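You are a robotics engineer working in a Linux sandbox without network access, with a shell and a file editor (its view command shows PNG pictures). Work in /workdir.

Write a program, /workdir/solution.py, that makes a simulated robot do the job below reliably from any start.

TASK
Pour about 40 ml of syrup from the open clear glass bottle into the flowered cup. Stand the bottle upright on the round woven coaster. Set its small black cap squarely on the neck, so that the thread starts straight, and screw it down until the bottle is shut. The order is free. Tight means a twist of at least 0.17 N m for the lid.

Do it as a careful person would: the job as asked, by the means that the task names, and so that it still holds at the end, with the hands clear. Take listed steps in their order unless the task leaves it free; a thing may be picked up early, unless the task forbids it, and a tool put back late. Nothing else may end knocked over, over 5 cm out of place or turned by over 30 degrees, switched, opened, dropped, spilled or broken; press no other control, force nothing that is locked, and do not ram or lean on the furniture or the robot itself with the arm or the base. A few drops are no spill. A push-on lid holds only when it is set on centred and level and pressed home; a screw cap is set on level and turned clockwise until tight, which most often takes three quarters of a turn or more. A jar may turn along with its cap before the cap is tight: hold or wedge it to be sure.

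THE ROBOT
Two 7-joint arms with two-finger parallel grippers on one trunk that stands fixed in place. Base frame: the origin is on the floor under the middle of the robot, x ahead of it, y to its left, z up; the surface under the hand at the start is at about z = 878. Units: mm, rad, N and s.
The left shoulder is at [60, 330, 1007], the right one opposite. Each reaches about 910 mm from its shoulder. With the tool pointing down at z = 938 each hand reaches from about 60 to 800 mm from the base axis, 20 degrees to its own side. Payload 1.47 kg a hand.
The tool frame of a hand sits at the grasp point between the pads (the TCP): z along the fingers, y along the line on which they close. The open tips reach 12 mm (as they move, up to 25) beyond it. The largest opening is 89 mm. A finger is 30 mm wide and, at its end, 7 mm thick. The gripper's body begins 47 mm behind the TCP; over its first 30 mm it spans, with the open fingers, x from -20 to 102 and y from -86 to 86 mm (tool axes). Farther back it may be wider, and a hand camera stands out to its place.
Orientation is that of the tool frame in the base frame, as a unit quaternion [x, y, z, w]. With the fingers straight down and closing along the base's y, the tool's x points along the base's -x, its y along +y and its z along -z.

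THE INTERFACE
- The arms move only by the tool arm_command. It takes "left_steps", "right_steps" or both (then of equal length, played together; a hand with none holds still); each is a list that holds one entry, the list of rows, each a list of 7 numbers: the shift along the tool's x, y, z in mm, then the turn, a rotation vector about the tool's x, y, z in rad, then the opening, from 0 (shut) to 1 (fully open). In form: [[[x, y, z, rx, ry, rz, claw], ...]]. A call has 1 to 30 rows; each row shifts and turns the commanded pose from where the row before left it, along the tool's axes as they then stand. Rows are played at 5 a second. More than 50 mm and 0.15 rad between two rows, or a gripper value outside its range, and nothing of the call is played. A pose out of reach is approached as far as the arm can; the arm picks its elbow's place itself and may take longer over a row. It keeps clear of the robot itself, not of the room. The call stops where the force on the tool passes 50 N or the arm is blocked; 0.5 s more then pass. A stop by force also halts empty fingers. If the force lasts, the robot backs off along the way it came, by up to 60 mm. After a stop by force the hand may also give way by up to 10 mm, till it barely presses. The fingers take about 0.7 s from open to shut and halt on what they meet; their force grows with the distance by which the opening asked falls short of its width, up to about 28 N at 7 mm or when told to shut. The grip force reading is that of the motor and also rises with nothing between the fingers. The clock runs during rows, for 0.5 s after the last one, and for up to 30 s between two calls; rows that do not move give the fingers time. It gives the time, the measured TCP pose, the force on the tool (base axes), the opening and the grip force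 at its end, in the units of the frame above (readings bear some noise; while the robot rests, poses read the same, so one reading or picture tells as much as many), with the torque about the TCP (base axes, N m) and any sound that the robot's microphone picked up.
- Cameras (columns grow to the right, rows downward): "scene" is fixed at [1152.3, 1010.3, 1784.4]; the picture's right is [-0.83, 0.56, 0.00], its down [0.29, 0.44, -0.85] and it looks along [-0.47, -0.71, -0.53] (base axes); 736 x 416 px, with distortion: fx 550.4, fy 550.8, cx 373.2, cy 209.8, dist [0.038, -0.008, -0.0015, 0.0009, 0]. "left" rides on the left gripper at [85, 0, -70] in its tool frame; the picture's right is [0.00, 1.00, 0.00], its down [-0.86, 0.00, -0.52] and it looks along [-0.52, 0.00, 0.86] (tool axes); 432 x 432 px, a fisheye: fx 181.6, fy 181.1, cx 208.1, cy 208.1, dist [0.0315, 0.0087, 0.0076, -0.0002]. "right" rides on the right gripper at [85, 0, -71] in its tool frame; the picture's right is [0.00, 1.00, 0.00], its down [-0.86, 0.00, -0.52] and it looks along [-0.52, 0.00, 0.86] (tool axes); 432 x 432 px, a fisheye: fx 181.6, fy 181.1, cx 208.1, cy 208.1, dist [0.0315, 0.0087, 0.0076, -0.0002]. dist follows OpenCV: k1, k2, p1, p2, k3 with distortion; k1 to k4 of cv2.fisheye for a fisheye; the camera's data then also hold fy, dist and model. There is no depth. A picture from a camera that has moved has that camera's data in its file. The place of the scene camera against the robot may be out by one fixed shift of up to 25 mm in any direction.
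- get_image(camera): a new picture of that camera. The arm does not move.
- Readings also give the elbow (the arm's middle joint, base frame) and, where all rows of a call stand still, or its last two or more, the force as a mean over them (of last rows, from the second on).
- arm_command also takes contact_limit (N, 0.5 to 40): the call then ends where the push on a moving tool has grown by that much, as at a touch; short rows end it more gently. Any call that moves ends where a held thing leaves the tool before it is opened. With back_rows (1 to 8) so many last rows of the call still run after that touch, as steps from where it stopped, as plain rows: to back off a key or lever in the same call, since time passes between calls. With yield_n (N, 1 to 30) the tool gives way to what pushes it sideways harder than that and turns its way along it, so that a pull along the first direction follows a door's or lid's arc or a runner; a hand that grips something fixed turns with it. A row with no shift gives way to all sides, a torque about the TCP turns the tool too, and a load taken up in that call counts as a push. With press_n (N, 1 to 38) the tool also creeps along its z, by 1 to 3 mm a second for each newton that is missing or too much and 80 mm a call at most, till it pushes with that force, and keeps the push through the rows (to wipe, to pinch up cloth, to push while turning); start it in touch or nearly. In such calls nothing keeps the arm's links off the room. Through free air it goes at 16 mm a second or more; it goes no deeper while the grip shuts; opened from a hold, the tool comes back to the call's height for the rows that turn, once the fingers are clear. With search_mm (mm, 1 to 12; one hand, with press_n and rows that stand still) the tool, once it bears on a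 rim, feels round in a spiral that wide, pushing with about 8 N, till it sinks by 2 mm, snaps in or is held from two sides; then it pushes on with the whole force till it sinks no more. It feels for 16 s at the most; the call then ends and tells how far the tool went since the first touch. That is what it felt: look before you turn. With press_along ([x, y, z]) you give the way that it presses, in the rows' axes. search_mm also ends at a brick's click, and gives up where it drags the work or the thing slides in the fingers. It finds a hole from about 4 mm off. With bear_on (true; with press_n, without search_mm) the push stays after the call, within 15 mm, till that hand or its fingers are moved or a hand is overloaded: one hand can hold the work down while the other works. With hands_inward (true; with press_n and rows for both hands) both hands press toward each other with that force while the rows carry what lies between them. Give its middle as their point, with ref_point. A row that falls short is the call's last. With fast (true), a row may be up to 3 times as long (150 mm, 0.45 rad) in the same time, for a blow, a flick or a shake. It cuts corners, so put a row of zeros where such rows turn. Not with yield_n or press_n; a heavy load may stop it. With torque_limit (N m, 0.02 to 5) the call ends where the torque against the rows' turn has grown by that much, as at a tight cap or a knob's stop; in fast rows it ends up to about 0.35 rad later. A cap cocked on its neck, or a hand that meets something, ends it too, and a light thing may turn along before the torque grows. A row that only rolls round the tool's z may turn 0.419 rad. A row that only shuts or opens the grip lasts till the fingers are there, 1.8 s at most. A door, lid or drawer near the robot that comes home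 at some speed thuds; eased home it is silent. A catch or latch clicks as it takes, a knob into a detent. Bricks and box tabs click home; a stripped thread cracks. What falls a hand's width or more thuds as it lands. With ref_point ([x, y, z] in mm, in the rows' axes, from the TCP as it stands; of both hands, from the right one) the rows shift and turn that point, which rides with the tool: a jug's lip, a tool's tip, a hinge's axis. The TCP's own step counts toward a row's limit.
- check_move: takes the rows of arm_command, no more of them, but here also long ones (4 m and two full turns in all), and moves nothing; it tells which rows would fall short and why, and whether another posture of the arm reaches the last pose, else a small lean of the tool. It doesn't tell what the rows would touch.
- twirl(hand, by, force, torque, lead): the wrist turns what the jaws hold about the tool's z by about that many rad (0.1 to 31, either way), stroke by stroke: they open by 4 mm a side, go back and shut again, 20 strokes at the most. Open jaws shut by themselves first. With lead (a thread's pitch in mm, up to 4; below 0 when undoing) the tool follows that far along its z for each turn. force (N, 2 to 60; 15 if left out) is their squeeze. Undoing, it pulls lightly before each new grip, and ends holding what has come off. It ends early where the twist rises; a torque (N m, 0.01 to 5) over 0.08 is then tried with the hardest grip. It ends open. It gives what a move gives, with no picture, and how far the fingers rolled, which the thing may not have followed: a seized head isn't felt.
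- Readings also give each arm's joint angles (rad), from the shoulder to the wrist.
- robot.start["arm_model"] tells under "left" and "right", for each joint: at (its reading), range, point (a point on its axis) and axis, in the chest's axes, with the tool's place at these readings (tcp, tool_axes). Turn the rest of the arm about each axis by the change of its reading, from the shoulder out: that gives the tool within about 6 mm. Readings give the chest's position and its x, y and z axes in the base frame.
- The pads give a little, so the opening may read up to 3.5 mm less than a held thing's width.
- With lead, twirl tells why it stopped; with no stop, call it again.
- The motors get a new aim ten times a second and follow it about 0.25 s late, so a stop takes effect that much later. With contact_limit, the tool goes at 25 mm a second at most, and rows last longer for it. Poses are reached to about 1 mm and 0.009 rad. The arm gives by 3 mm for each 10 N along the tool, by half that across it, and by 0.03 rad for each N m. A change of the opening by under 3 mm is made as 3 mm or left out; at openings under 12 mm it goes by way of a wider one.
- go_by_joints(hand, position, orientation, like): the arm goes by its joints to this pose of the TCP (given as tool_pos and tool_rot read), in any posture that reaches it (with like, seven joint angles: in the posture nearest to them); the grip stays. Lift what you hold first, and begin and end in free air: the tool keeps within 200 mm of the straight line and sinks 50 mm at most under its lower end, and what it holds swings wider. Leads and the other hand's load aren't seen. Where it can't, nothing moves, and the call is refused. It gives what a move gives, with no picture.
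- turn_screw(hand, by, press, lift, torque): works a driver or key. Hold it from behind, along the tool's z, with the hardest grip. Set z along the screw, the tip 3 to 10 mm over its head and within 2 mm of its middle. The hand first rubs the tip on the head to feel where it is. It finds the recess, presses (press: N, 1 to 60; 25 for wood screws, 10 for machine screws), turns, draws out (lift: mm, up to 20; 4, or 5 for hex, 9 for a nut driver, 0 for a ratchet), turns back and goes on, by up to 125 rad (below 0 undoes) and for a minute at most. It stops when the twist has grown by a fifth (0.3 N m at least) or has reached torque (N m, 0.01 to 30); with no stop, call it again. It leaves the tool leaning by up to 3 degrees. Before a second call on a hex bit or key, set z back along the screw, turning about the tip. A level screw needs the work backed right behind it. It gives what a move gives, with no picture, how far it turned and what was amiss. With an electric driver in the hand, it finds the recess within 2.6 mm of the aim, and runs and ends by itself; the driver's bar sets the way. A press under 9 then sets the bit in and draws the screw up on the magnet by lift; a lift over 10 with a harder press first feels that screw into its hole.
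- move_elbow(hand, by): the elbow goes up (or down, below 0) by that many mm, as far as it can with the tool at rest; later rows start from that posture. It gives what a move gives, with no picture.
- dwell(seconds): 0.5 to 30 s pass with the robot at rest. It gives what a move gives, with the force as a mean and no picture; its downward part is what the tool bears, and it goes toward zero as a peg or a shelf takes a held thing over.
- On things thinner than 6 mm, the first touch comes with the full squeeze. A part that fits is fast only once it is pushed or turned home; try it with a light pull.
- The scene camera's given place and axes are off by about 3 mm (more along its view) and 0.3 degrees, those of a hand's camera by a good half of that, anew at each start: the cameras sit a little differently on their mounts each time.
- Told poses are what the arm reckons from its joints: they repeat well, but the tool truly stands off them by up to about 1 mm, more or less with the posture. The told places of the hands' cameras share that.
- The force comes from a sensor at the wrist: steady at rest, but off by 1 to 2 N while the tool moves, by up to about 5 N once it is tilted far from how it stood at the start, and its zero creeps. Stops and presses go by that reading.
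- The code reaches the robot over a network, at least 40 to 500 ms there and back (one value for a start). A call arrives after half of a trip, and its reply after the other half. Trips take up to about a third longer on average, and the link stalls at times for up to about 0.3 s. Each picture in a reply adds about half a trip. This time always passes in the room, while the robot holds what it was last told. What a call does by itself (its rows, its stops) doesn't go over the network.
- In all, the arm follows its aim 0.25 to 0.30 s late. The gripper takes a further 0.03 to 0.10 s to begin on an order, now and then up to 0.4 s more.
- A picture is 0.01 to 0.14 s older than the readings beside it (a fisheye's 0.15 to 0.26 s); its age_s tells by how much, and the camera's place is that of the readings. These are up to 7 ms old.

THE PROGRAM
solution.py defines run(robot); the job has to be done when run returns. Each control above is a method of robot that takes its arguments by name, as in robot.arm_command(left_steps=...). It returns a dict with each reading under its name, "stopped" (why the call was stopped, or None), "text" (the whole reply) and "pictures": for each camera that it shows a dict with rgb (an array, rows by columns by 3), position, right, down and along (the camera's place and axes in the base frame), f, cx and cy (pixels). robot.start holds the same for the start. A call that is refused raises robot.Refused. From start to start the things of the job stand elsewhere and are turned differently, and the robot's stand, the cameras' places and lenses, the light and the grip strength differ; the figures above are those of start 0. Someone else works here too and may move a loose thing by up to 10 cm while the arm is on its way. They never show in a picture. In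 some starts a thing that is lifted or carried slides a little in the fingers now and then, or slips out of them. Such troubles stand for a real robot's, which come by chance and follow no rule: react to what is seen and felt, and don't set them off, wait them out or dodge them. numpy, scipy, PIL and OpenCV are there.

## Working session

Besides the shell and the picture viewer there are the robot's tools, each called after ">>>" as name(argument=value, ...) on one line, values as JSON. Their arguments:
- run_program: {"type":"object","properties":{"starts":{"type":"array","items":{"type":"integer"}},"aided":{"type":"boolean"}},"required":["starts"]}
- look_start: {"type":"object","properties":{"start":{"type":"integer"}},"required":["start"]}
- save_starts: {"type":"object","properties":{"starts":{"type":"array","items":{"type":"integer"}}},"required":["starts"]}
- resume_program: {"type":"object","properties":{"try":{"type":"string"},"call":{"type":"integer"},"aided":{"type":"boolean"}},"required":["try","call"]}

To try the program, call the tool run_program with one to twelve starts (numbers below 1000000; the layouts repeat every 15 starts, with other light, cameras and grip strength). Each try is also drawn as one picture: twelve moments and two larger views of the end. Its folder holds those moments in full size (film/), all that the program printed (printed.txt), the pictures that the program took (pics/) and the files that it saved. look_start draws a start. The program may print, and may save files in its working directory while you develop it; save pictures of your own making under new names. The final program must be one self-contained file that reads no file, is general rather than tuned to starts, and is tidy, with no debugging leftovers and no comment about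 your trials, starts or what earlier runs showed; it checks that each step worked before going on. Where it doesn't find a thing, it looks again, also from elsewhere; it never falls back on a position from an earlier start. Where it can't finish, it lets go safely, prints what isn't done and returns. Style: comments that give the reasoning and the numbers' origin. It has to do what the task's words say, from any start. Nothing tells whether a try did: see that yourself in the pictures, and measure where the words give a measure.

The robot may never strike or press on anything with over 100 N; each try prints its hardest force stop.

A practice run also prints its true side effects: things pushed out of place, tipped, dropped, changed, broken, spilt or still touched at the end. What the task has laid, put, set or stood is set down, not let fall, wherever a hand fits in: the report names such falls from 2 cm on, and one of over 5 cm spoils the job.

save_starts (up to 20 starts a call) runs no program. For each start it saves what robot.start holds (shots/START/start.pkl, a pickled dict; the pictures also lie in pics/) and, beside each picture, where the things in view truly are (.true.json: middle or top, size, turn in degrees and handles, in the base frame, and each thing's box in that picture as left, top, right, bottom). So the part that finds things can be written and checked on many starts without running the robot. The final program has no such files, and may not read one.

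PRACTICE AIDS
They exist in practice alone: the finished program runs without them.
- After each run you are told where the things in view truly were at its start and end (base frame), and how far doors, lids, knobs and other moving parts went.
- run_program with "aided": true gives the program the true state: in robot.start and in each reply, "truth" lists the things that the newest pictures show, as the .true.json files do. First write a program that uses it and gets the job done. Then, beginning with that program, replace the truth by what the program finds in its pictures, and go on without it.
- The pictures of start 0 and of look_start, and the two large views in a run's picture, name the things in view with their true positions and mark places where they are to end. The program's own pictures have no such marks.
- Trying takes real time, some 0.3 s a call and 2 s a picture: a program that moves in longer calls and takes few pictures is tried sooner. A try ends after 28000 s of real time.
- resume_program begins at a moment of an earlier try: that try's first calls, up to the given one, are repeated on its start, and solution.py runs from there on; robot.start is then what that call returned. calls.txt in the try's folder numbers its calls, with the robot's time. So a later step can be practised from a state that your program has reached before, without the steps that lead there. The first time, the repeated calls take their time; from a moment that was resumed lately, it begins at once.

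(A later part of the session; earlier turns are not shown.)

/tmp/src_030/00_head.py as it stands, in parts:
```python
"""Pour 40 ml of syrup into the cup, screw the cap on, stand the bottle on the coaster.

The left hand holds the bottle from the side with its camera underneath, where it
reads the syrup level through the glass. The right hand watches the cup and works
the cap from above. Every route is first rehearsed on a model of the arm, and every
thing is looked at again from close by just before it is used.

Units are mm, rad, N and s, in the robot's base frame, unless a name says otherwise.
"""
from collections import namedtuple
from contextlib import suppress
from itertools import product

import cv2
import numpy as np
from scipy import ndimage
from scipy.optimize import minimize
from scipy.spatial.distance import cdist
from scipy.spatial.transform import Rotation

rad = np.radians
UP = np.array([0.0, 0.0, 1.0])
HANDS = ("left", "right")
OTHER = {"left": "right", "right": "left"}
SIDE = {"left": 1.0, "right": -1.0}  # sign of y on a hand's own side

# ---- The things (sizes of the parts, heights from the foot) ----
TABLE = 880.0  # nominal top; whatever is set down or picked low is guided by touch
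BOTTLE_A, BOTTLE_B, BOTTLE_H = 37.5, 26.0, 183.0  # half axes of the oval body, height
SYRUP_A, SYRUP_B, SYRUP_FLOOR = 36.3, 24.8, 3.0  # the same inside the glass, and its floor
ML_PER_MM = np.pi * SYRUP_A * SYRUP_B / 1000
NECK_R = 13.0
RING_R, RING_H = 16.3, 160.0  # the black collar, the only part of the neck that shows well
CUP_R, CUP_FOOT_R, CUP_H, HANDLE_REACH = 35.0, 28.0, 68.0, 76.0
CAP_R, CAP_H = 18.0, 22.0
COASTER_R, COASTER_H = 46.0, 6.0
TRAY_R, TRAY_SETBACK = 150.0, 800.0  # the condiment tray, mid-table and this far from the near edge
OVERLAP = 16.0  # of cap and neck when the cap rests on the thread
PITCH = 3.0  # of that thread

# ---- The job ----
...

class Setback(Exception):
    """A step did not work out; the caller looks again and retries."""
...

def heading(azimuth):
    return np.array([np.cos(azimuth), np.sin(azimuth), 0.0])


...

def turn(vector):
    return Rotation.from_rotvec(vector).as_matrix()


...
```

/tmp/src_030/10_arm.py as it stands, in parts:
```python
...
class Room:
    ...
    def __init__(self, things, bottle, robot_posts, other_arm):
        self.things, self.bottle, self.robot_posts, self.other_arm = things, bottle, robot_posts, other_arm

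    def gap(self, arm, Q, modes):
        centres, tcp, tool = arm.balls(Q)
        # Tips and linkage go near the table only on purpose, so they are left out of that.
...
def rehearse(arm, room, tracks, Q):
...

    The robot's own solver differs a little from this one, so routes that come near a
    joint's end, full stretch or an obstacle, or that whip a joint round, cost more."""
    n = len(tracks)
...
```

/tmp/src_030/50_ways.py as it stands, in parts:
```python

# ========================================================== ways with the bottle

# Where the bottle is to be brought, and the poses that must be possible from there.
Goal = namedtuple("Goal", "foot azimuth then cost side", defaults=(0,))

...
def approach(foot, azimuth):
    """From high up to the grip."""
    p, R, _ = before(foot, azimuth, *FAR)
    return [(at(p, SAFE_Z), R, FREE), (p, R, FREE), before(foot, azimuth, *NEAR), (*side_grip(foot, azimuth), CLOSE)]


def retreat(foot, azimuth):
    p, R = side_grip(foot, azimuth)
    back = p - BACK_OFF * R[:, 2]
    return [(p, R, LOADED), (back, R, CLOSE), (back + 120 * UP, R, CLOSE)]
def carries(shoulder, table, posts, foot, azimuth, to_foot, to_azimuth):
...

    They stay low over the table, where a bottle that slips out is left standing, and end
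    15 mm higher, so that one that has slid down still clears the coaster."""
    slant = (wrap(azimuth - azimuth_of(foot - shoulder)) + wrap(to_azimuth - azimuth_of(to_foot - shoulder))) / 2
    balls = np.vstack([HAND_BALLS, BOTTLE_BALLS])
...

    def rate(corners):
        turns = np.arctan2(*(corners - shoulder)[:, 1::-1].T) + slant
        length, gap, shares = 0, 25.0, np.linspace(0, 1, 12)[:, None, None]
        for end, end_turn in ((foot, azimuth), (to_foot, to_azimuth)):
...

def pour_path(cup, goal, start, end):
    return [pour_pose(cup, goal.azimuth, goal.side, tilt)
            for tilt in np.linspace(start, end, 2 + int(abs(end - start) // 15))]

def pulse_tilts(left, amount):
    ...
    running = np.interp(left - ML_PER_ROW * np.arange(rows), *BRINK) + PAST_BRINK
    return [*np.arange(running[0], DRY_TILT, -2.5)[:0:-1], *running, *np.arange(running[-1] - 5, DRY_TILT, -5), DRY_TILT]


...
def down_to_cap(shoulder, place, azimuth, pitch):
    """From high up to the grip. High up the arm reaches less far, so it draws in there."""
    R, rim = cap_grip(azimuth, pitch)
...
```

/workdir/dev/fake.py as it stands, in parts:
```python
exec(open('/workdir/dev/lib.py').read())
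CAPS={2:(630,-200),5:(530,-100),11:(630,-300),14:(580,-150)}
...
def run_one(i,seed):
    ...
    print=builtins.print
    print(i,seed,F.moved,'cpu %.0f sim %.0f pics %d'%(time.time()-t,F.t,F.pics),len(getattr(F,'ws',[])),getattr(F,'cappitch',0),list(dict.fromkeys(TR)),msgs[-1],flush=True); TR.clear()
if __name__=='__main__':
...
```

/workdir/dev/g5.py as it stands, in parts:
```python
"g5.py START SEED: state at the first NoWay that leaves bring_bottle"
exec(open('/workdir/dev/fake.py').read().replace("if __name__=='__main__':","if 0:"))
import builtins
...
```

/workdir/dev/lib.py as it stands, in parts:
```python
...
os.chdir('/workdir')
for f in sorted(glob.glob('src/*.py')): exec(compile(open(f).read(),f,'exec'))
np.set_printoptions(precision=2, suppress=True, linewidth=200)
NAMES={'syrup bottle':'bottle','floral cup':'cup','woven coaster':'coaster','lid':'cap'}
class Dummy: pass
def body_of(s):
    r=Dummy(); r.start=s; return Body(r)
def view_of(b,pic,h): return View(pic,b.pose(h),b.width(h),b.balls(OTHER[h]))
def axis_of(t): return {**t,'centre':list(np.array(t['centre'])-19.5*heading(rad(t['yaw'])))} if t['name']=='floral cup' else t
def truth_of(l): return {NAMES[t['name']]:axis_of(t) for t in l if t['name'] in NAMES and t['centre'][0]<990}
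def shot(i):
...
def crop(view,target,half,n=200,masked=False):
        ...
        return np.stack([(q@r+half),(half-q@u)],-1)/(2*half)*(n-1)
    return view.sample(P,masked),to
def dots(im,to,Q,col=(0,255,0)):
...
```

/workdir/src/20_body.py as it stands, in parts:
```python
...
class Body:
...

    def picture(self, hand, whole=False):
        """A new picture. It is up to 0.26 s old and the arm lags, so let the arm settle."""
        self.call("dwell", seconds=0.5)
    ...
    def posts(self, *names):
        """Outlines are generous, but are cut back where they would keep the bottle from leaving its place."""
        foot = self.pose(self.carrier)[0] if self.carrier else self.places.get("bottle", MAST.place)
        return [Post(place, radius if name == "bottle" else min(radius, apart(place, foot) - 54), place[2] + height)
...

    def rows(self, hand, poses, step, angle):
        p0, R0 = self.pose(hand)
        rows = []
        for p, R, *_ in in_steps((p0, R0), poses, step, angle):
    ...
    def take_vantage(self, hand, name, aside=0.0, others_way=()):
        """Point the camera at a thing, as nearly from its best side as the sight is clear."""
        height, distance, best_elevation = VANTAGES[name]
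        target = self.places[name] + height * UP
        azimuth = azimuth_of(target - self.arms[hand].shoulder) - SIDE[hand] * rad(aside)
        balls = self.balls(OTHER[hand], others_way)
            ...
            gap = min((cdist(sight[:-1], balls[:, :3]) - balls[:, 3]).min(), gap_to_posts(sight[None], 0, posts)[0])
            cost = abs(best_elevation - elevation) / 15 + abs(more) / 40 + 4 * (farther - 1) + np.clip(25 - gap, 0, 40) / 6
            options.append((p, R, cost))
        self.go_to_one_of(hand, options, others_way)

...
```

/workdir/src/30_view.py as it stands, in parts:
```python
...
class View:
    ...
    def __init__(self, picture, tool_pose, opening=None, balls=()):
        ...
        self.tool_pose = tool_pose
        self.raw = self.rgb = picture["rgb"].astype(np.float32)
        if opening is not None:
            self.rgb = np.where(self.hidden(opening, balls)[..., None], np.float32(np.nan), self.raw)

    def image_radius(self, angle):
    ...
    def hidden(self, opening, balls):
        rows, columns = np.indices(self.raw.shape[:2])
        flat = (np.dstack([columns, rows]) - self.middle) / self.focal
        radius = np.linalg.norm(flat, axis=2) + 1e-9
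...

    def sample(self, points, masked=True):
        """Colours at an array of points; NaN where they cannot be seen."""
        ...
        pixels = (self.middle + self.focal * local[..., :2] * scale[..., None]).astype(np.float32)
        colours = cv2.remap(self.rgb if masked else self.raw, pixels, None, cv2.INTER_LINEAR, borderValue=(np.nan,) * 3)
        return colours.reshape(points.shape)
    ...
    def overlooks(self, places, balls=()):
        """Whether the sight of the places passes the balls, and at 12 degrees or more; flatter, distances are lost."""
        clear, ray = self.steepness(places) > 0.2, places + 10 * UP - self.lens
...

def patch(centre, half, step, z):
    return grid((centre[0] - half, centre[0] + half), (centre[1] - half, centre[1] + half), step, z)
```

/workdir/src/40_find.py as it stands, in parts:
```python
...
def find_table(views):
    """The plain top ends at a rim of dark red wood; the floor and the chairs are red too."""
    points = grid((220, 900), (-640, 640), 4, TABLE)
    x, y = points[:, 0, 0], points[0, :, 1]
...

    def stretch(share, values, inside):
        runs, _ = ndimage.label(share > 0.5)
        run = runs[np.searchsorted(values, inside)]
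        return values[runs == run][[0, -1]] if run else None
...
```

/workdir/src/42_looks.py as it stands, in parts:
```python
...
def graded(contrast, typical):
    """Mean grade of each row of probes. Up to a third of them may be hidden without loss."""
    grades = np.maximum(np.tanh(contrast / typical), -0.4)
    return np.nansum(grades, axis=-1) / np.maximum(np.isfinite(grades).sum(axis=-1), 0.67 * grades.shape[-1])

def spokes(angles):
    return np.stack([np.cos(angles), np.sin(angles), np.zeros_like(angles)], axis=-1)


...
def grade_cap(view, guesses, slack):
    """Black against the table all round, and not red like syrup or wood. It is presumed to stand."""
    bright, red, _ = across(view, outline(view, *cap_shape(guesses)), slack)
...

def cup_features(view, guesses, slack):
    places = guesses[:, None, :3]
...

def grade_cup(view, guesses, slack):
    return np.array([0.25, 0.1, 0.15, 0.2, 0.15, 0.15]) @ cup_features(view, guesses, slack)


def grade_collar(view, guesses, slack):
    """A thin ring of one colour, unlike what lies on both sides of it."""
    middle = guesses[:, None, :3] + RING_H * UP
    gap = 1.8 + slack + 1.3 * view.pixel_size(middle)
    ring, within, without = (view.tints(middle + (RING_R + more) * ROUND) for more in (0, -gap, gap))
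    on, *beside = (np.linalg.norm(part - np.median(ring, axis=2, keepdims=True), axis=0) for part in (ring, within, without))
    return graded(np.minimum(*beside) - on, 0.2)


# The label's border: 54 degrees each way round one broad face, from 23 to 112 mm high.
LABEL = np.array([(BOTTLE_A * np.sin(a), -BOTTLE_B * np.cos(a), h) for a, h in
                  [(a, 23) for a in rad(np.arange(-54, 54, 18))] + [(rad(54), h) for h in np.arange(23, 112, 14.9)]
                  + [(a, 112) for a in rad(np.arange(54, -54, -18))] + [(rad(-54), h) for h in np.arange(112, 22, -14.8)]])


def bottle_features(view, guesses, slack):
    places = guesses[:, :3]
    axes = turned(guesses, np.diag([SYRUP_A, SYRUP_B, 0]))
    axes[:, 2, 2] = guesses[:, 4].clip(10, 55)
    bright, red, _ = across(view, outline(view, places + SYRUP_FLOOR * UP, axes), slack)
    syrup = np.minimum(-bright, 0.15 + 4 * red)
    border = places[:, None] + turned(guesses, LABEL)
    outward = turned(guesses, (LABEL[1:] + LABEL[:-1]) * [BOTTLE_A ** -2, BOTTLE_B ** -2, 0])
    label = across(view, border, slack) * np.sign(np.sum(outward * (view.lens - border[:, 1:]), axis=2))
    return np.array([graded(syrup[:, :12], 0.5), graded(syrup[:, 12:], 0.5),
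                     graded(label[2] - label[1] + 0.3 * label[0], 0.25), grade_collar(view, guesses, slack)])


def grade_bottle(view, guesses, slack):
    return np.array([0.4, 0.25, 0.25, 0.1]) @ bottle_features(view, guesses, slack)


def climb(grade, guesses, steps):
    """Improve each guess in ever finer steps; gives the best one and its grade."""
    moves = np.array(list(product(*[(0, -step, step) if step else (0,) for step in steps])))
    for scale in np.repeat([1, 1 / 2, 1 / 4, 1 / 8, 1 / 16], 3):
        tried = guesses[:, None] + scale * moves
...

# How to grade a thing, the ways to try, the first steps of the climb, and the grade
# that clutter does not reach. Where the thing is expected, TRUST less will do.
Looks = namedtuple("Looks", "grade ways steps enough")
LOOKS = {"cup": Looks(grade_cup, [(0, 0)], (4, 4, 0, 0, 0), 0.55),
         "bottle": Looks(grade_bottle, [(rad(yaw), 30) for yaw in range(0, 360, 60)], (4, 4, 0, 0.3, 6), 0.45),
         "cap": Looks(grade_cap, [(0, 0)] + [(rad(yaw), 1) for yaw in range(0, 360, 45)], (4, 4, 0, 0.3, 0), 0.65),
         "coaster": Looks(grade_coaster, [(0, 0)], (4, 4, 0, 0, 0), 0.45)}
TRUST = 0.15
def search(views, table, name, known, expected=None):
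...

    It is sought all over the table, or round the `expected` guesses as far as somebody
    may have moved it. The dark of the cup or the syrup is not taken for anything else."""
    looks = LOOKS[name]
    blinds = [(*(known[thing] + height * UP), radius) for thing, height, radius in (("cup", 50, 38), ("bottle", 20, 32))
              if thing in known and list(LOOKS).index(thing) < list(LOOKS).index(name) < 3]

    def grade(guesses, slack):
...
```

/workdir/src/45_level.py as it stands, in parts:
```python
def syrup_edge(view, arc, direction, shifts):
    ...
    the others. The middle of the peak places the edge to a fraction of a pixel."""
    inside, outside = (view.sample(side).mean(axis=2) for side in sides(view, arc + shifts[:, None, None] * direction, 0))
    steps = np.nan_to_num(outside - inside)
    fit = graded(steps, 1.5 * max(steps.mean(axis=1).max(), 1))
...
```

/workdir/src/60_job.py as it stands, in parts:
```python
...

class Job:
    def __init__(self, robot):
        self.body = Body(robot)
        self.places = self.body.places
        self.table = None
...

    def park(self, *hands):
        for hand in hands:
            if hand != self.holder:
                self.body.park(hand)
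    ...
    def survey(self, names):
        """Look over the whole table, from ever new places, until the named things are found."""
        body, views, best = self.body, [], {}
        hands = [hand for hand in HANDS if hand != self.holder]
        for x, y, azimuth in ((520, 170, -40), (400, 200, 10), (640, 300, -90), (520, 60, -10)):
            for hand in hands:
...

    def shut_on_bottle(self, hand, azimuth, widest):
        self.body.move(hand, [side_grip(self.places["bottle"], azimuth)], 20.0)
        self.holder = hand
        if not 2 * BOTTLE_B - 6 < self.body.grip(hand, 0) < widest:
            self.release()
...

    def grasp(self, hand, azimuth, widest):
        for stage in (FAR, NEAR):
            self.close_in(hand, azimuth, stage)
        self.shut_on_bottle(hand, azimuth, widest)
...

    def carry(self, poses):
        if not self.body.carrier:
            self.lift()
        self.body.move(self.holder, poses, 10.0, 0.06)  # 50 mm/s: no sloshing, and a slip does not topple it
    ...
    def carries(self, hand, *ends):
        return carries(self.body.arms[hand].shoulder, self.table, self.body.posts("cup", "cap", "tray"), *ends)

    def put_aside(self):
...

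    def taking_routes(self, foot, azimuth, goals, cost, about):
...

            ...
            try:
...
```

```bash
cd /workdir; cp -r src /tmp/src_pre_tidy; cat > /tmp/e.py <<'EOF'
exec(open('/workdir/dev/ed.py').read())
s=open('src/00_head.py').read()
b=s.index('class Setback')
s='''"""Pour 40 ml of syrup into the cup, screw the cap on, stand the bottle on the coaster.

The left hand holds the bottle from the side with its camera underneath, where it
reads the syrup level through the glass. The right hand watches the cup and works
the cap from above. Things are found with the hand cameras alone, which are near
and better placed than the scene camera, and each is looked at again just before it
is used. Every route is first rehearsed on a model of the arm. A step that finds
something amiss raises a Setback and is begun anew from what can then be seen.

Units are mm, rad, N and s, in the robot's base frame, unless a name says otherwise.
"""
from collections import namedtuple
from contextlib import suppress
from itertools import product

import cv2
import numpy as np
from scipy import ndimage
from scipy.spatial.distance import cdist
from scipy.spatial.transform import Rotation

rad = np.radians
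UP = np.array([0.0, 0.0, 1.0])
HANDS = ("left", "right")
OTHER = {"left": "right", "right": "left"}
SIDE = {"left": 1.0, "right": -1.0}  # sign of y on a hand's own side

# ---- The things: measured sizes of the parts, with heights from the foot ----
TABLE = 880.0  # nominal top; whatever is set down or picked low is guided by touch
BOTTLE_A, BOTTLE_B, BOTTLE_H = 37.5, 26.0, 183.0  # half axes of the oval body, height
SYRUP_A, SYRUP_B, SYRUP_FLOOR = 36.3, 24.8, 3.0  # the same inside the glass, and its floor
ML_PER_MM = np.pi * SYRUP_A * SYRUP_B / 1000
NECK_R = 13.0
COLLAR_R, COLLAR_H = 16.3, 160.0  # a black ring, the only part of the neck that shows well
CUP_R, CUP_FOOT_R, CUP_H, HANDLE_REACH = 35.0, 28.0, 68.0, 76.0
CAP_R, CAP_H = 18.0, 22.0
COASTER_R, COASTER_H = 46.0, 6.0
TRAY_R, TRAY_SETBACK = 150.0, 800.0  # the condiment tray, mid-table and this far from the near edge
OVERLAP = 16.0  # of cap and neck when the cap rests on the thread
PITCH = 3.0  # of that thread

# ---- The hand, after the robot's data ----
FULL_OPENING = 89.0
LENS = np.array([85.0, 0.0, -70.0])  # the hand camera in the tool frame
LENS_TILT = rad(31)  # between its view and the fingers
TIP = 23.0  # how far the tips reach beyond the TCP when they are a cap's width apart
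SAFE_Z = 1220.0  # joint moves sink 50 mm and the camera hangs 105 mm: still over the bottle

# ---- Holding the bottle ----
# At 75 mm the pads are on the straight part of the body (it tapers from 100 mm on)
# and near its centre of mass. Pitched by 30 degrees and 6 mm short of the axis, the
# camera clears the table by 20 mm and the gripper's body the shoulder by 8 mm.
GRIP_H, GRIP_SHORT, GRIP_PITCH = 75.0, 6.0, rad(30)
NARROWEST, BROADSIDE = 2 * BOTTLE_B - 6, 58.0  # a grip under these is off the body; over them, 30 degrees askew
BACK_OFF = 100.0  # along the fingers: their tips are then 40 mm clear of the bottle
CARRY_H = 25.0  # low, so that a slip does little harm, yet with room to sag in the grip
MAX_SAG = 12.0  # the lip then still has 20 mm to the cup's wall

# ---- Pouring ----
AMOUNT = 40.0  # ml
POUR_OFFSET = 150.0  # from the cup to the upright bottle: the fingers' linkage clears the handle
DRY_TILT = 75.0  # degrees: nothing runs out yet
# On its broad side the bottle holds back what lies behind its shoulder. By its shape, with
# so many ml in it the syrup starts to run at these tilts; 4 degrees on, it gives 15 ml/s.
BRINK = (30, 55, 70, 85, 100, 130, 200), (102.7, 98.8, 96.9, 95.4, 94.2, 92.3, 88.0)
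PAST_BRINK, ML_PER_ROW = 4.0, 3.0

# ---- Handling the cap ----
TIGHT = 0.24  # N m: the 0.17 asked for, and a margin for the wrist sensor's error
CAP_OPENING = 62.0  # 13 mm to spare on each side
TIP_GAP = 3.5  # between the finger tips and the table when they shut on the cap
CAP_HOVER = 75.0  # of the hand over its grip on the cap, for the last look
CAP_CARRY_H = 40.0  # leaves the fingers room to turn it over
NECK_HOVER = 30.0  # of the cap over the bottle's mouth, so that the collar shows under it
CAP_SPOT = np.array([590.0, -190.0, TABLE])  # in easy reach of the right hand, beyond where it can screw


'''+s[b:]
open('src/00_head.py','w').write(s)
import re,glob
for f in glob.glob('src/*.py')+glob.glob('dev/*.py'):
    t=open(f).read(); u=re.sub(r'\bRING_R\b','COLLAR_R',t); u=re.sub(r'\bRING_H\b','COLLAR_H',u); u=re.sub(r'\bHOVER\b','NECK_HOVER',u)
    if f.startswith('src'): u=u.replace('body.grip(hand, 62)','body.grip(hand, CAP_OPENING)')
    if f=='src/60_job.py': u=u.replace('2 * BOTTLE_B - 6','NARROWEST')
    if u!=t: open(f,'w').write(u)
sub('src/00_head.py','''NARROWEST, BROADSIDE = 2 * BOTTLE_B - 6, 58.0  # a grip under these is off the body; over them, 30 degrees askew
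''','''NARROWEST = 2 * BOTTLE_B - 6  # the pads give by 3.5 mm; a narrower grip is off the body
BROADSIDE = 58.0  # a wider grip is 30 degrees or more askew on the oval
''',
'''def heading(azimuth):
''','''def heading(azimuth):
    """The level unit vector."""
''','''def turn(vector):
''','''def turn(vector):
    """The matrix of a rotation vector."""
''')
sub('src/10_arm.py','''        self.things, self.bottle, self.robot_posts, self.other_arm = things, bottle, robot_posts, other_arm

    def gap(self, arm, Q, modes):
''','''        self.things, self.bottle, self.robot_posts = things, bottle, robot_posts  # lists of posts
        self.other_arm = other_arm  # balls

    def gap(self, arm, Q, modes):
        """The smallest clearance in each posture."""
''','''    The robot's own solver differs a little from this one, so routes that come near a
    joint's end, full stretch or an obstacle, or that whip a joint round, cost more."""''',
'''    The robot's own solver differs a little from this one, so routes cost more that come
    within 0.5 rad of a joint's end, 30 mm of full stretch or 25 mm of an obstacle, or that
    whip a joint round. Each of these costs 2 or 3 at its worst; other costs are set against that."""''')
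sub('src/20_body.py','''    def picture(self, hand, whole=False):
        """A new picture. It is up to 0.26 s old and the arm lags, so let the arm settle."""''',
'''    def picture(self, hand, whole=False):
        """A new picture; `whole` leaves the robot in. It is up to 0.26 s old, so let the arm settle."""''',
'''        """Outlines are generous, but are cut back where they would keep the bottle from leaving its place."""
''','''        """The posts for the named things.

        Their outlines are generous, but are cut back where they would keep the bottle from leaving its place."""
''','''    def rows(self, hand, poses, step, angle):
''','''    def rows(self, hand, poses, step, angle):
        """The rows of arm_command that lead through the poses."""
''','''        """Point the camera at a thing, as nearly from its best side as the sight is clear."""
''','''        """Point the camera at a thing, as nearly from its best side as the sight is clear.

        That is from the arm's own shoulder, and `aside` degrees farther out."""
''','''            cost = abs(best_elevation - elevation) / 15 + abs(more) / 40 + 4 * (farther - 1) + np.clip(25 - gap, 0, 40) / 6
            options.append((p, R, cost))
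''','''            off_best = abs(best_elevation - elevation) / 15 + abs(more) / 40 + 4 * (farther - 1)
            options.append((p, R, off_best + np.clip(25 - gap, 0, 40) / 6))
''')
sub('src/30_view.py','''        self.raw = self.rgb = picture["rgb"].astype(np.float32)
        if opening is not None:
            self.rgb = np.where(self.hidden(opening, balls)[..., None], np.float32(np.nan), self.raw)
''','''        self.rgb = picture["rgb"].astype(np.float32)
        if opening is not None:
            self.rgb[self.hidden(opening, balls)] = np.nan
''','''        rows, columns = np.indices(self.raw.shape[:2])
''','''        """The pixels that show the own hand, the other arm's balls or nothing."""
        rows, columns = np.indices(self.rgb.shape[:2])
''','def sample(self, points, masked=True):','def sample(self, points):',
'cv2.remap(self.rgb if masked else self.raw, pixels','cv2.remap(self.rgb, pixels',
'''        """Whether the sight of the places passes the balls, and at 12 degrees or more; flatter, distances are lost."""''',
'''        """Whether the sight of the places passes the balls, and at 12 degrees or more: flatter, range is lost."""''',
'''def patch(centre, half, step, z):
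''','''def patch(centre, half, step, z):
    """A square of such points round a centre."""
''')
sub('dev/lib.py','class Dummy: pass','''class Dummy: pass
_vi=View.__init__
def _vi2(s,picture,*a): _vi(s,picture,*a); s.raw=picture['rgb'].astype(np.float32)
View.__init__=_vi2
def unmasked(v):
    import copy; u=copy.copy(v); u.rgb=v.raw; return u''','return view.sample(P,masked),to','return (view if masked else unmasked(view)).sample(P),to')
sub('src/40_find.py','''    """The plain top ends at a rim of dark red wood; the floor and the chairs are red too."""
''','''    """The table, or None. Its plain top ends at a rim of dark red wood; floor and chairs are red too.

    Straight ahead of the robot there is always table, which gives its colour in each picture."""
''','''    def stretch(share, values, inside):
''','''    def stretch(share, values, inside):
        """The ends of the run of mostly plain lines that holds the value `inside`."""
''')
s=open('src/42_looks.py').read()
a=s.index('def cup_features'); b=s.index('def climb')
s=s[:a]+'''def grade_cup(view, guesses, slack):
    """A light rim round a shaded mouth, red flowers and a thin red line on a wall that is whiter than the table.

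    Each of these is faint, and the weights favour those that clutter seldom has."""
    places = guesses[:, None, :3]
    to_lens = view.lens - places
    around = spokes(np.arctan2(to_lens[..., 1], to_lens[..., 0]) + rad(np.arange(-75, 286, 12)))  # the near 13 first
    foot, flowers, band, line, top = (view.tints(places + h * UP + np.interp(h, (0, CUP_H), (CUP_FOOT_R, CUP_R))
                                                 * around[:, :13])[1] for h in (15, 36, 50, 59, 66))
    mouth = -across(view, places + CUP_H * UP + (CUP_R - 3) * around, slack)[0]
    shape = np.diag([CUP_FOOT_R, CUP_FOOT_R, CUP_H])
    bright, _, blue = across(view, outline(view, guesses[:, :3], shape, CUP_R / CUP_FOOT_R), slack)
    in_flower = 2.5 * graded(np.maximum(flowers - np.maximum(foot, band), 0), 0.15)  # they cover 2 parts in 5
    return (0.25 * graded(mouth[:, :13], 0.3) + 0.1 * graded(mouth[:, 13:], 0.15)
            + 0.15 * np.minimum(in_flower, 1) + 0.2 * graded(line - np.maximum(band, top), 0.04)
            + 0.15 * graded(bright, 0.2) + 0.15 * graded(blue, 0.04))


def grade_collar(view, guesses, slack):
    """A thin ring of one colour, unlike what lies on both sides of it."""
    middle = guesses[:, None, :3] + COLLAR_H * UP
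    gap = 1.8 + slack + 1.3 * view.pixel_size(middle)
    rings = [view.tints(middle + (COLLAR_R + more) * ROUND) for more in (0, -gap, gap)]
    on, within, without = (np.linalg.norm(ring - np.median(rings[0], axis=2, keepdims=True), axis=0) for ring in rings)
    return graded(np.minimum(within, without) - on, 0.2)


# The label's border: 54 degrees each way round one broad face, from 23 to 112 mm high.
LABEL = np.array([(BOTTLE_A * np.sin(rad(a)), -BOTTLE_B * np.cos(rad(a)), h) for a, h in
                  [(a, 23) for a in range(-54, 54, 18)] + [(54, h) for h in np.arange(23, 112, 14.9)]
                  + [(a, 112) for a in range(54, -54, -18)] + [(-54, h) for h in np.arange(112, 22, -14.8)]])


def grade_bottle(view, guesses, slack):
    """The glass hardly shows. The dark red syrup does, best at its foot, and so do the white label and the collar."""
    places = guesses[:, :3]
    axes = turned(guesses, np.diag([SYRUP_A, SYRUP_B, 0]))
    axes[:, 2, 2] = guesses[:, 4].clip(10, 55)
    bright, red, _ = across(view, outline(view, places + SYRUP_FLOOR * UP, axes), slack)
    syrup = np.minimum(-bright, 0.15 + 4 * red)  # dark alone might be the cap
    border = places[:, None] + turned(guesses, LABEL)
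    outward = turned(guesses, (LABEL[1:] + LABEL[:-1]) * [BOTTLE_A ** -2, BOTTLE_B ** -2, 0])
    facing = np.sign(np.sum(outward * (view.lens - border[:, 1:]), axis=2))  # from behind, the border runs clockwise
    bright, red, blue = across(view, border, slack) * facing
    return (0.4 * graded(syrup[:, :12], 0.5) + 0.25 * graded(syrup[:, 12:], 0.5)
            + 0.25 * graded(blue - red + 0.3 * bright, 0.25) + 0.1 * grade_collar(view, guesses, slack))


'''+s[b:]
open('src/42_looks.py','w').write(s)
sub('src/42_looks.py','''    """Mean grade of each row of probes. Up to a third of them may be hidden without loss."""
''','''    """Mean grade of each row of probes, against the contrast that is typical of the thing.

    No probe can outweigh the others, and up to a third of them may be hidden without loss."""
''','''def spokes(angles):
''','''def spokes(angles):
    """Level unit vectors for an array of azimuths."""
''','''    """Black against the table all round, and not red like syrup or wood. It is presumed to stand."""''',
'''    """Black against the table all round, and not red like syrup or wood. In doubt it is taken to stand."""''',
'''    blinds = [(*(known[thing] + height * UP), radius) for thing, height, radius in (("cup", 50, 38), ("bottle", 20, 32))
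              if thing in known and list(LOOKS).index(thing) < list(LOOKS).index(name) < 3]
''','''    blinds = [(*(known[thing] + height * UP), radius) for thing, height, radius in looks.lookalikes if thing in known]
''','''# How to grade a thing, the ways to try, the first steps of the climb, and the grade
# that clutter does not reach. Where the thing is expected, TRUST less will do.
Looks = namedtuple("Looks", "grade ways steps enough")
''','''# How to grade a thing, the ways to try, the first steps of the climb, the grade that
# clutter does not reach, and balls (thing, height, radius) round dark parts that do.
# Where the thing is expected, TRUST less will do.
Looks = namedtuple("Looks", "grade ways steps enough lookalikes")
CUP_MOUTH, SYRUP = ("cup", 50, 38), ("bottle", 20, 32)
''','(4, 4, 0, 0, 0), 0.55),','(4, 4, 0, 0, 0), 0.55, []),',
'''(4, 4, 0, 0.3, 6), 0.45),''','''(4, 4, 0, 0.3, 6), 0.45,
                         [CUP_MOUTH]),''','''(4, 4, 0, 0.3, 0), 0.65),''','''(4, 4, 0, 0.3, 0), 0.65,
                      [CUP_MOUTH, SYRUP]),''','(4, 4, 0, 0, 0), 0.45)}','(4, 4, 0, 0, 0), 0.45, [])}',
'''    It is sought all over the table, or round the `expected` guesses as far as somebody
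    may have moved it. The dark of the cup or the syrup is not taken for anything else."""''',
'''    It is sought all over the table, or round the `expected` guesses: as far as somebody
    may have moved it (100 mm) and as the last look may have erred."""''')
s=open('src/45_level.py').read()
sub('src/45_level.py','''    inside, outside = (view.sample(side).mean(axis=2) for side in sides(view, arc + shifts[:, None, None] * direction, 0))
''','''    arcs = arc + shifts[:, None, None] * direction
    inside, outside = (view.sample(side).mean(axis=2) for side in sides(view, arcs, 0))
''')
EOF
python3 /tmp/e.py; dev/build.sh; cat > dev/cmp.py <<'EOF'
"compare graders with the pre-tidy source"
exec(open('/workdir/dev/lib.py').read())
O={}
for f in sorted(glob.glob('/tmp/src_pre_tidy/*.py')): exec(open(f).read(),O)
for name,table,L in load('030_start44'):
    for s,h,v,T,t,tag in L[:4]:
        for n in LOOKS:
            k={m:at(T[m]['centre'],TABLE) for m in T}
            if n in k:
                e=guesses_at(k[n]); a=search([v],table,n,k,e); b=O['search']([v],table,n,k,e); print(n,np.abs(a[0]-b[0]).max(),round(a[1]-b[1],6),end=' | ')
EOF
python3 dev/cmp.py
```

```text
cup 0.0 0.0 | bottle 0.0 0.0 | cap 0.0 0.0 | coaster 0.0 0.0 | cup 0.0 0.0 | bottle 0.0 0.0 | cap 0.0 0.0 | coaster 0.0 0.0 | cup 0.0 0.0 | bottle 0.0 0.0 | cap 0.0 0.0 | coaster 0.0 0.0 | cup 0.0 0.0 | bottle 0.0 0.0 | cap 0.0 0.0 | coaster 0.0 0.0 | 
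```

```bash
cd /workdir; cat > /tmp/e.py <<'EOF'
exec(open('/workdir/dev/ed.py').read())
sub('src/50_ways.py','''# ========================================================== ways with the bottle

# Where the bottle is to be brought, and the poses that must be possible from there.
''','''# ============================================== ways with the bottle and the cap

# Where the bottle is to be brought, and the poses that must be possible from there.
# For pouring, `side` is 1 where the cup lies to the left of the fingers, else -1.
''','''def retreat(foot, azimuth):
''','''def retreat(foot, azimuth):
    """From the grip on the standing bottle back and up."""
''','''    They stay low over the table, where a bottle that slips out is left standing, and end
    15 mm higher, so that one that has slid down still clears the coaster."""''',
'''    They stay low over the table, where a bottle that slips out is left standing, and end
    15 mm higher, so that one that has slid down still clears the coaster. At the corner
    the fingers slant from the arm's line as they do, on average, at the two ends."""''',
'''    def rate(corners):
''','''    def rate(corners):
        """The corners, the azimuth at each, and the costs of the way's length and of its narrowest gap."""
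''','''def pour_path(cup, goal, start, end):
''','''def pour_path(cup, goal, start, end):
    """The poses from one tilt to another."""
''','''    return [*np.arange(running[0], DRY_TILT, -2.5)[:0:-1], *running, *np.arange(running[-1] - 5, DRY_TILT, -5), DRY_TILT]
''','''    way_in, way_out = np.arange(running[0], DRY_TILT, -2.5)[:0:-1], np.arange(running[-1] - 5, DRY_TILT, -5)
    return [*way_in, *running, *way_out, DRY_TILT]
''','''    """From high up to the grip. High up the arm reaches less far, so it draws in there."""''',
'''    """From high up to the grip.

    High up the wrist (230 mm behind the TCP) reaches only 470 mm out with ease, so it draws in there."""''')
sub('src/60_job.py','''class Job:
    def __init__''','''class Job:
    """The steps of the job, and what is known of how far it has got."""

    def __init__''','''    def park(self, *hands):
''','''    def park(self, *hands):
        """Put these hands out of the way, unless they hold the bottle."""
''','''        """Look over the whole table, from ever new places, until the named things are found."""
''','''        """Look over the whole table, from ever new places, until the named things are found.

        The places are for the left hand, and mirrored for the right."""
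''','''    def shut_on_bottle(self, hand, azimuth, widest):
''','''    def shut_on_bottle(self, hand, azimuth, widest):
        """Go round the bottle and grip it; the fingers' width tells whether that went well."""
''','''    def grasp(self, hand, azimuth, widest):
''','''    def grasp(self, hand, azimuth, widest):
        """Come down to the bottle, looking twice on the way, and grip it."""
''','''    def carry(self, poses):
''','''    def carry(self, poses):
        """Take the bottle through the poses."""
''','''        return carries(self.body.arms[hand].shoulder, self.table, self.body.posts("cup", "cap", "tray"), *ends)
''','''        """The ways between two stands of the bottle, past the things as they are now."""
        return carries(self.body.arms[hand].shoulder, self.table, self.body.posts("cup", "cap", "tray"), *ends)
''','''    def taking_routes(self, foot, azimuth, goals, cost, about):
''','''    def taking_routes(self, foot, azimuth, goals, cost, about):
        """The same, with the way down to that grip before them."""
''','''        routes = [Route(approach(foot, azimuth) + [held(foot, azimuth, CARRY_H)], 3 * abs(np.sin(azimuth - self.yaw)), azimuth)
                  for azimuth in self.yaw + rad(np.arange(0, 360, 15))]
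        grips = {hand: body.ranking(hand, routes)[:4] for hand in HANDS}
''','''        askew = {self.yaw + angle: 3 * abs(np.sin(angle)) for angle in rad(np.arange(0, 360, 15))}  # azimuth: cost
        routes = [Route(approach(foot, azimuth) + [held(foot, azimuth, CARRY_H)], cost, azimuth)
                  for azimuth, cost in askew.items()]
        grips = {hand: body.ranking(hand, routes)[:4] for hand in HANDS}
''','''                                cost + stage_cost + 3 * abs(np.sin(azimuth - self.yaw)), (hand''','''                                cost + stage_cost + askew[azimuth], (hand''',
'''        """Get the bottle into the left hand, along its long axis, in a posture fit for the goals."""
''','''        """Get the bottle into the left hand, along its long axis, in a posture fit for the goals.

        Where that is awkward (a cost of 7 is two or three close calls), it is first stood elsewhere."""
''','''            try:
                route = body.begin(body.plans("left", self.onward(self.foot(), body.azimuth("left"), make_goals()), False))
''','''            routes = self.onward(self.foot(), body.azimuth("left"), make_goals())
            try:
                way, goal = body.begin(body.plans("left", routes, False)).about
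''','''            way, goal = route.about
''','',
'''        """The ml in the standing bottle: the middle one of three readings, if another bears it out."""
''','''        """The ml in the standing bottle: the middle one of three readings, if another bears it out.

        A pixel is worth about 3 ml."""
''','''            if missing < 2.5:
''','''            if missing < 2.5:  # the smallest pulse gives about twice that
''','''    def cap_is_ready(self):
''','''    def cap_is_ready(self):
        """Whether the cap stands with its open end down."""
''','''        """Spots that the right hand reaches from above, with the left arm clear of the cap."""
''','''        """Spots that the right hand reaches from straight above, with the left arm clear of the cap.

        At the cap's height that reach ends 550 mm from the shoulder; the hand needs 115 mm round the cap."""
''','''    def cap_spots(self):
        return''','''    def cap_spots(self):
        """The best places to put the cap down, with room for the hand beside the bottle."""
        return''','''    def put_cap_down(self):
''','''    def put_cap_down(self):
        """Take the cap in the right hand back to the table."""
''','''        """Plans for the free hands to take the cap to a stage: a spot and way to lie where a quarter turn is in reach."""
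''','''        """Plans for the free hands to take the cap to a spot and azimuth where a quarter turn is in reach."""
''','''        shoulder = self.body.arms["left"].shoulder
        spots = [spot for spot in self.free_spots(50) if min(apart(spot, self.places["cap"]), apart(spot, CAP_SPOT)) > 200]
        return self.best_goals([Goal(spot, azimuth, retreat(spot, azimuth), apart(spot, self.foot()) / 200) for spot in spots
                                for azimuth in azimuth_of(spot - shoulder) + rad((10, -20, -50))])
''','''        """Spots where the bottle leaves a hand's length free round the cap and round where it is to go."""
        shoulder, cap = self.body.arms["left"].shoulder, self.places["cap"]
        return self.best_goals([Goal(spot, azimuth, retreat(spot, azimuth), apart(spot, self.foot()) / 200)
                                for spot in self.free_spots(50) if min(apart(spot, cap), apart(spot, CAP_SPOT)) > 200
                                for azimuth in azimuth_of(spot - shoulder) + rad((10, -20, -50))])
''','''            R2, rim2 = cap_grip(azimuth + swivel, pitch)
            over = mouth - rim2 + NECK_HOVER * UP
            onward = [(p + 60 * UP, R, FREE), (at((p + 2 * high) / 3, over[2]), R, FREE), (over, R2, CLOSE)]
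            routes.append(Route(there + onward + [(over - (NECK_HOVER + OVERLAP) * UP, R2, CLOSE)],
''','''            R_over, rim_over = cap_grip(azimuth + swivel, pitch)
            over = mouth - rim_over + NECK_HOVER * UP
            onward = [(p + 60 * UP, R, FREE), (at((p + 2 * high) / 3, over[2]), R, FREE), (over, R_over, CLOSE)]
            routes.append(Route(there + onward + [(over - (NECK_HOVER + OVERLAP) * UP, R_over, CLOSE)],
''','''    def check_cap_held(self):
        if abs(self.body.width("right") - 2 * CAP_R) > 6:
            raise''','''    @property
    def cap_is_held(self):
        return abs(self.body.width("right") - 2 * CAP_R) < 6

    def check_cap_held(self):
        if not self.cap_is_held:
            raise''','''self.cap_in_hand is not None and abs(body.width("right") - 2 * CAP_R) > 6:''','''self.cap_in_hand is not None and not self.cap_is_held:''',
'''        body.move("right", [(self.mouth + 8 * UP, R)], 10.0, within=1.2)  # the pads then cover the cap but not the collar
        rolled, tight = 0.0, False
        while rolled < 15 and not tight:
''','''        body.move("right", [(self.mouth + 8 * UP, R)], 10.0, within=1.2)  # the pads cover the cap but not the collar
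        rolled, tight = 0.0, False
        while rolled < 15 and not tight:  # three times what it takes
''','''    def cap(self):
''','''    def cap(self):
        """Shut the bottle, going on from wherever the cap is now."""
''','''    def coaster_goals(self):
''','''    def coaster_goals(self):
        """The coaster, from any side."""
''','''    def stand_on_coaster(self):
''','''    def stand_on_coaster(self):
        """See the coaster under the bottle, set it down, and see it standing there.

        The two cameras may disagree by 10 mm; from 20 mm on the bottle would overhang much."""
''','''def run(robot):
''','''def run(robot):
    """Do the steps in turn, stop at one that cannot be done, and leave the hands clear either way."""
''','''            except (Setback, self.body.robot.Refused) as setback:
                print(f"Setback: {setback}.")
''','''            except (Setback, self.body.robot.Refused) as setback:
                print(f"Setback: {setback}.")
''')
EOF
python3 /tmp/e.py; dev/build.sh; awk 'length>120{print FILENAME": "FNR": "length}' src/*.py; python3 -m pyflakes solution.py 2>&1 | head; cat /tmp/a.txt /tmp/b.txt | grep -v "\[\] Done" | cut -c1-220; cat /tmp/a.txt /tmp/b.txt | wc -l
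```

```text
python3.13: No module named pyflakes
2 30 cap cpu 49 sim 369 pics 46 7  r60 r90 ['cap>fetch_cap>bring_bot>begin', 'cap>fetch_cap>bring_bot>take_bott>begin'] Done.
8
```

```bash
cd /workdir; cat > /tmp/e.py <<'EOF'
exec(open('/workdir/dev/ed.py').read())
sub('src/60_job.py','''            except (Setback, self.body.robot.Refused) as setback:
                print(f"Setback: {setback}.")
''','''            except Exception as trouble:  # a refused call or the unforeseen too: nothing may be left in mid-air
                print(f"{type(trouble).__name__}: {trouble}.")
''')
sub('dev/fake.py',"list(dict.fromkeys(TR)),msgs[-1]","list(dict.fromkeys(TR)),[m for m in msgs if 'Error' in m][:1] or '',msgs[-1]")
EOF
python3 /tmp/e.py; dev/build.sh; sleep 560; cat /tmp/a.txt /tmp/b.txt | grep -v "\[\] Done" | cut -c1-220; cat /tmp/a.txt /tmp/b.txt | wc -l
```

```text
2 30 cap cpu 49 sim 369 pics 46 7  r60 r90 ['cap>fetch_cap>bring_bot>begin', 'cap>fetch_cap>bring_bot>take_bott>begin'] Done.
4 30 cap cpu 66 sim 382 pics 43 7  r90 ['cap>fetch_cap>bring_bot>begin'] Done.
3 51 cup cpu 47 sim 348 pics 41 7  r90 ['cap>fetch_cap>bring_bot>begin'] Done.
50
```

```bash
cd /workdir; sleep 575; cat /tmp/a.txt /tmp/b.txt | wc -l
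```

```text
88
```

```bash
cd /workdir; sleep 575; cat /tmp/a.txt /tmp/b.txt | wc -l
```

```text
127
```

```bash
cd /workdir; sleep 575; cat /tmp/a.txt /tmp/b.txt | grep -v "\[\] Done" | cut -c1-220; cat /tmp/a.txt /tmp/b.txt | wc -l
```

```text
2 30 cap cpu 49 sim 369 pics 46 7  r60 r90 ['cap>fetch_cap>bring_bot>begin', 'cap>fetch_cap>bring_bot>take_bott>begin'] Done.
4 30 cap cpu 66 sim 382 pics 43 7  r90 ['cap>fetch_cap>bring_bot>begin'] Done.
0 100 ([524.0, 125.0], [0.0, 0.0, 1.0], 284) cpu 30 sim 405 pics 43 5  r90 r150 r150 r90 ['cap>fetch_cap>pick_cap>move'] Done.
1 100 ([549.0, -289.0], [-0.8, 0.6, 0.0], 244) cpu 27 sim 344 pics 40 5  r90 r60 r90 ['cap>fetch_cap>pick_cap>move'] Done.
2 100 ([551.0, -259.0], [-0.0, -0.0, -1.0], 94) cpu 52 sim 419 pics 51 8  r90 l60 r90 ['cap>fetch_cap>pick_cap>move', 'cap>fetch_cap>pick_cap>begin'] Done.
3 100 ([551.0, -167.0], [-0.0, -0.0, -1.0], 156) cpu 32 sim 360 pics 41 6  r90 r90 ['cap>fetch_cap>pick_cap>move'] Done.
4 100 ([522.0, -86.0], [-1.0, -0.1, 0.0], 148) cpu 48 sim 417 pics 46 6  r90 r60 r90 ['cap>fetch_cap>pick_cap>move'] Done.
5 100 ([460.0, 31.0], [0.9, 0.5, 0.0], 90) cpu 60 sim 468 pics 55 8  r90 l60 r60 r90 ['cap>fetch_cap>pick_cap>move'] Done.
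6 100 ([604.0, 9.0], [-1.0, -0.0, 0.0], 196) cpu 28 sim 373 pics 42 5  r90 r60 r60 r90 ['cap>fetch_cap>pick_cap>move'] Done.
7 100 ([513.0, -214.0], [-1.0, 0.1, 0.0], 102) cpu 48 sim 441 pics 49 6  r90 r90 r150 r90 ['cap>fetch_cap>pick_cap>move'] Done.
8 100 ([583.0, -126.0], [0.2, 1.0, 0.0], 224) cpu 54 sim 404 pics 46 6  r90 r150 r90 ['cap>fetch_cap>pick_cap>move'] Done.
9 100 ([452.0, -158.0], [0.0, 0.0, 1.0], 93) cpu 50 sim 456 pics 48 6  r90 r60 r60 r90 ['cap>fetch_cap>pick_cap>move'] Done.
10 100 ([508.0, -248.0], [0.9, 0.4, 0.0], 106) cpu 58 sim 447 pics 48 6  r90 r90 r150 r90 ['cap>fetch_cap>pick_cap>move'] Done.
11 100 ([582.0, -246.0], [-0.0, -0.0, -1.0], 111) cpu 15 sim 312 pics 36 5  r90 r75 ['cap>fetch_cap>pick_cap>move'] Done.
12 100 ([543.0, -57.0], [0.9, -0.3, 0.0], 120) cpu 69 sim 469 pics 56 8  r90 r90 r150 r90 ['cap>fetch_cap>pick_cap>move'] Done.
13 100 ([494.0, -225.0], [-0.8, 0.5, 0.0], 185) cpu 26 sim 347 pics 41 5  r90 r150 r90 ['cap>fetch_cap>pick_cap>move'] Done.
14 100 ([641.0, 59.0], [-0.8, 0.6, 0.0], 250) cpu 56 sim 448 pics 51 6  r90 r120 r150 r90 ['cap>fetch_cap>pick_cap>move'] Done.
3 51 cup cpu 47 sim 348 pics 41 7  r90 ['cap>fetch_cap>bring_bot>begin'] Done.
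8 71 coaster cpu 74 sim 410 pics 49 8  r90 ['pour>gauge>regrip>move', 'pour>bring_bot>take_bott>inspect_b>look'] Done.
9 71 coaster cpu 35 sim 347 pics 41 7  r90 ['stand_on_>bring_bot>begin'] Done.
0 101 ([439.0, -33.0], [0.0, 0.0, 1.0], 106) cpu 42 sim 453 pics 49 7  r90 r60 r60 r90 ['cap>fetch_cap>pick_cap>move'] Done.
1 101 ([544.0, -88.0], [0.3, 1.0, 0.0], 116) cpu 32 sim 381 pics 41 5  r90 r90 r150 r90 ['cap>fetch_cap>pick_cap>move'] Done.
2 101 ([510.0, -219.0], [-0.0, -1.0, 0.0], 102) cpu 50 sim 440 pics 53 8  r90 r150 r90 ['cap>fetch_cap>pick_cap>move'] Done.
3 101 ([637.0, -126.0], [0.7, 0.8, 0.0], 250) cpu 43 sim 430 pics 46 6  r90 r90 r150 r90 ['cap>fetch_cap>pick_cap>move'] Done.
4 101 ([445.0, -76.0], [-0.0, -0.0, -1.0], 77) cpu 59 sim 456 pics 55 8  r90 r60 r90 ['cap>fetch_cap>pick_cap>move', 'cap>fetch_cap>pick_cap>begin'] Done.
5 101 ([569.0, 36.0], [-0.4, -0.9, 0.0], 197) cpu 50 sim 448 pics 48 6  r90 r90 r150 r90 ['cap>fetch_cap>pick_cap>move'] Done.
6 101 ([685.0, -273.0], [-0.3, -1.0, 0.0], 322) cpu 21 sim 326 pics 38 5  r90 r60 r90 ['cap>fetch_cap>pick_cap>move'] Done.
7 101 ([652.0, -181.0], [0.0, 0.0, 1.0], 243) cpu 50 sim 435 pics 49 6  r90 r60 r60 r90 ['cap>fetch_cap>pick_cap>move'] Done.
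8 101 ([464.0, -168.0], [0.7, -0.7, 0.0], 98) cpu 74 sim 487 pics 55 8  r90 r60 r150 r90 ['cap>fetch_cap>pick_cap>move'] Done.
9 101 ([526.0, -208.0], [-0.0, -0.0, -1.0], 153) cpu 40 sim 354 pics 41 6  r90 r90 ['cap>fetch_cap>pick_cap>move'] Done.
10 101 ([578.0, -68.0], [1.0, 0.1, 0.0], 288) cpu 54 sim 429 pics 48 6  r90 r60 r150 r90 ['cap>fetch_cap>pick_cap>move'] Done.
11 101 ([501.0, -279.0], [-0.0, -0.0, -1.0], 73) cpu 16 sim 304 pics 36 5  r90 r75 ['cap>fetch_cap>pick_cap>move'] Done.
12 101 ([397.0, -235.0], [0.8, 0.6, 0.0], 213) cpu 48 sim 377 pics 44 6  r90 r60 r90 ['cap>fetch_cap>pick_cap>move'] Done.
13 101 ([486.0, -99.0], [0.0, 0.0, 1.0], 77) cpu 30 sim 387 pics 43 5  r90 r150 r150 r90 ['cap>fetch_cap>pick_cap>move'] Done.
14 101 ([548.0, -165.0], [-0.9, 0.5, 0.0], 158) cpu 49 sim 391 pics 45 6  r90 r60 r90 ['cap>fetch_cap>pick_cap>move'] Done.
156
```

```bash
cd /workdir; OMP_NUM_THREADS=1 timeout 500 python3 dev/fake.py '[12,4]' '[0,101]' | cut -c1-200; dev/build.sh; grep -c pickle solution.py; sleep 200; cat /tmp/a.txt /tmp/b.txt | grep -v "Done.$"; cat /tmp/a.txt /tmp/b.txt | wc -l
```

```text
12 0 None cpu 69 sim 315 pics 38 6  r90 []  Done.
4 0 None cpu 68 sim 322 pics 38 6  r90 []  Done.
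12 101 ([397.0, -235.0], [0.8, 0.6, 0.0], 213) cpu 86 sim 377 pics 44 6  r90 r60 r90 ['cap>fetch_cap>pick_cap>move']  Done.
4 101 ([445.0, -76.0], [-0.0, -0.0, -1.0], 77) cpu 102 sim 456 pics 55 8  r90 r60 r90 ['cap>fetch_cap>pick_cap>move', 'cap>fetch_cap>pick_cap>begin']  Done.
0
180
```

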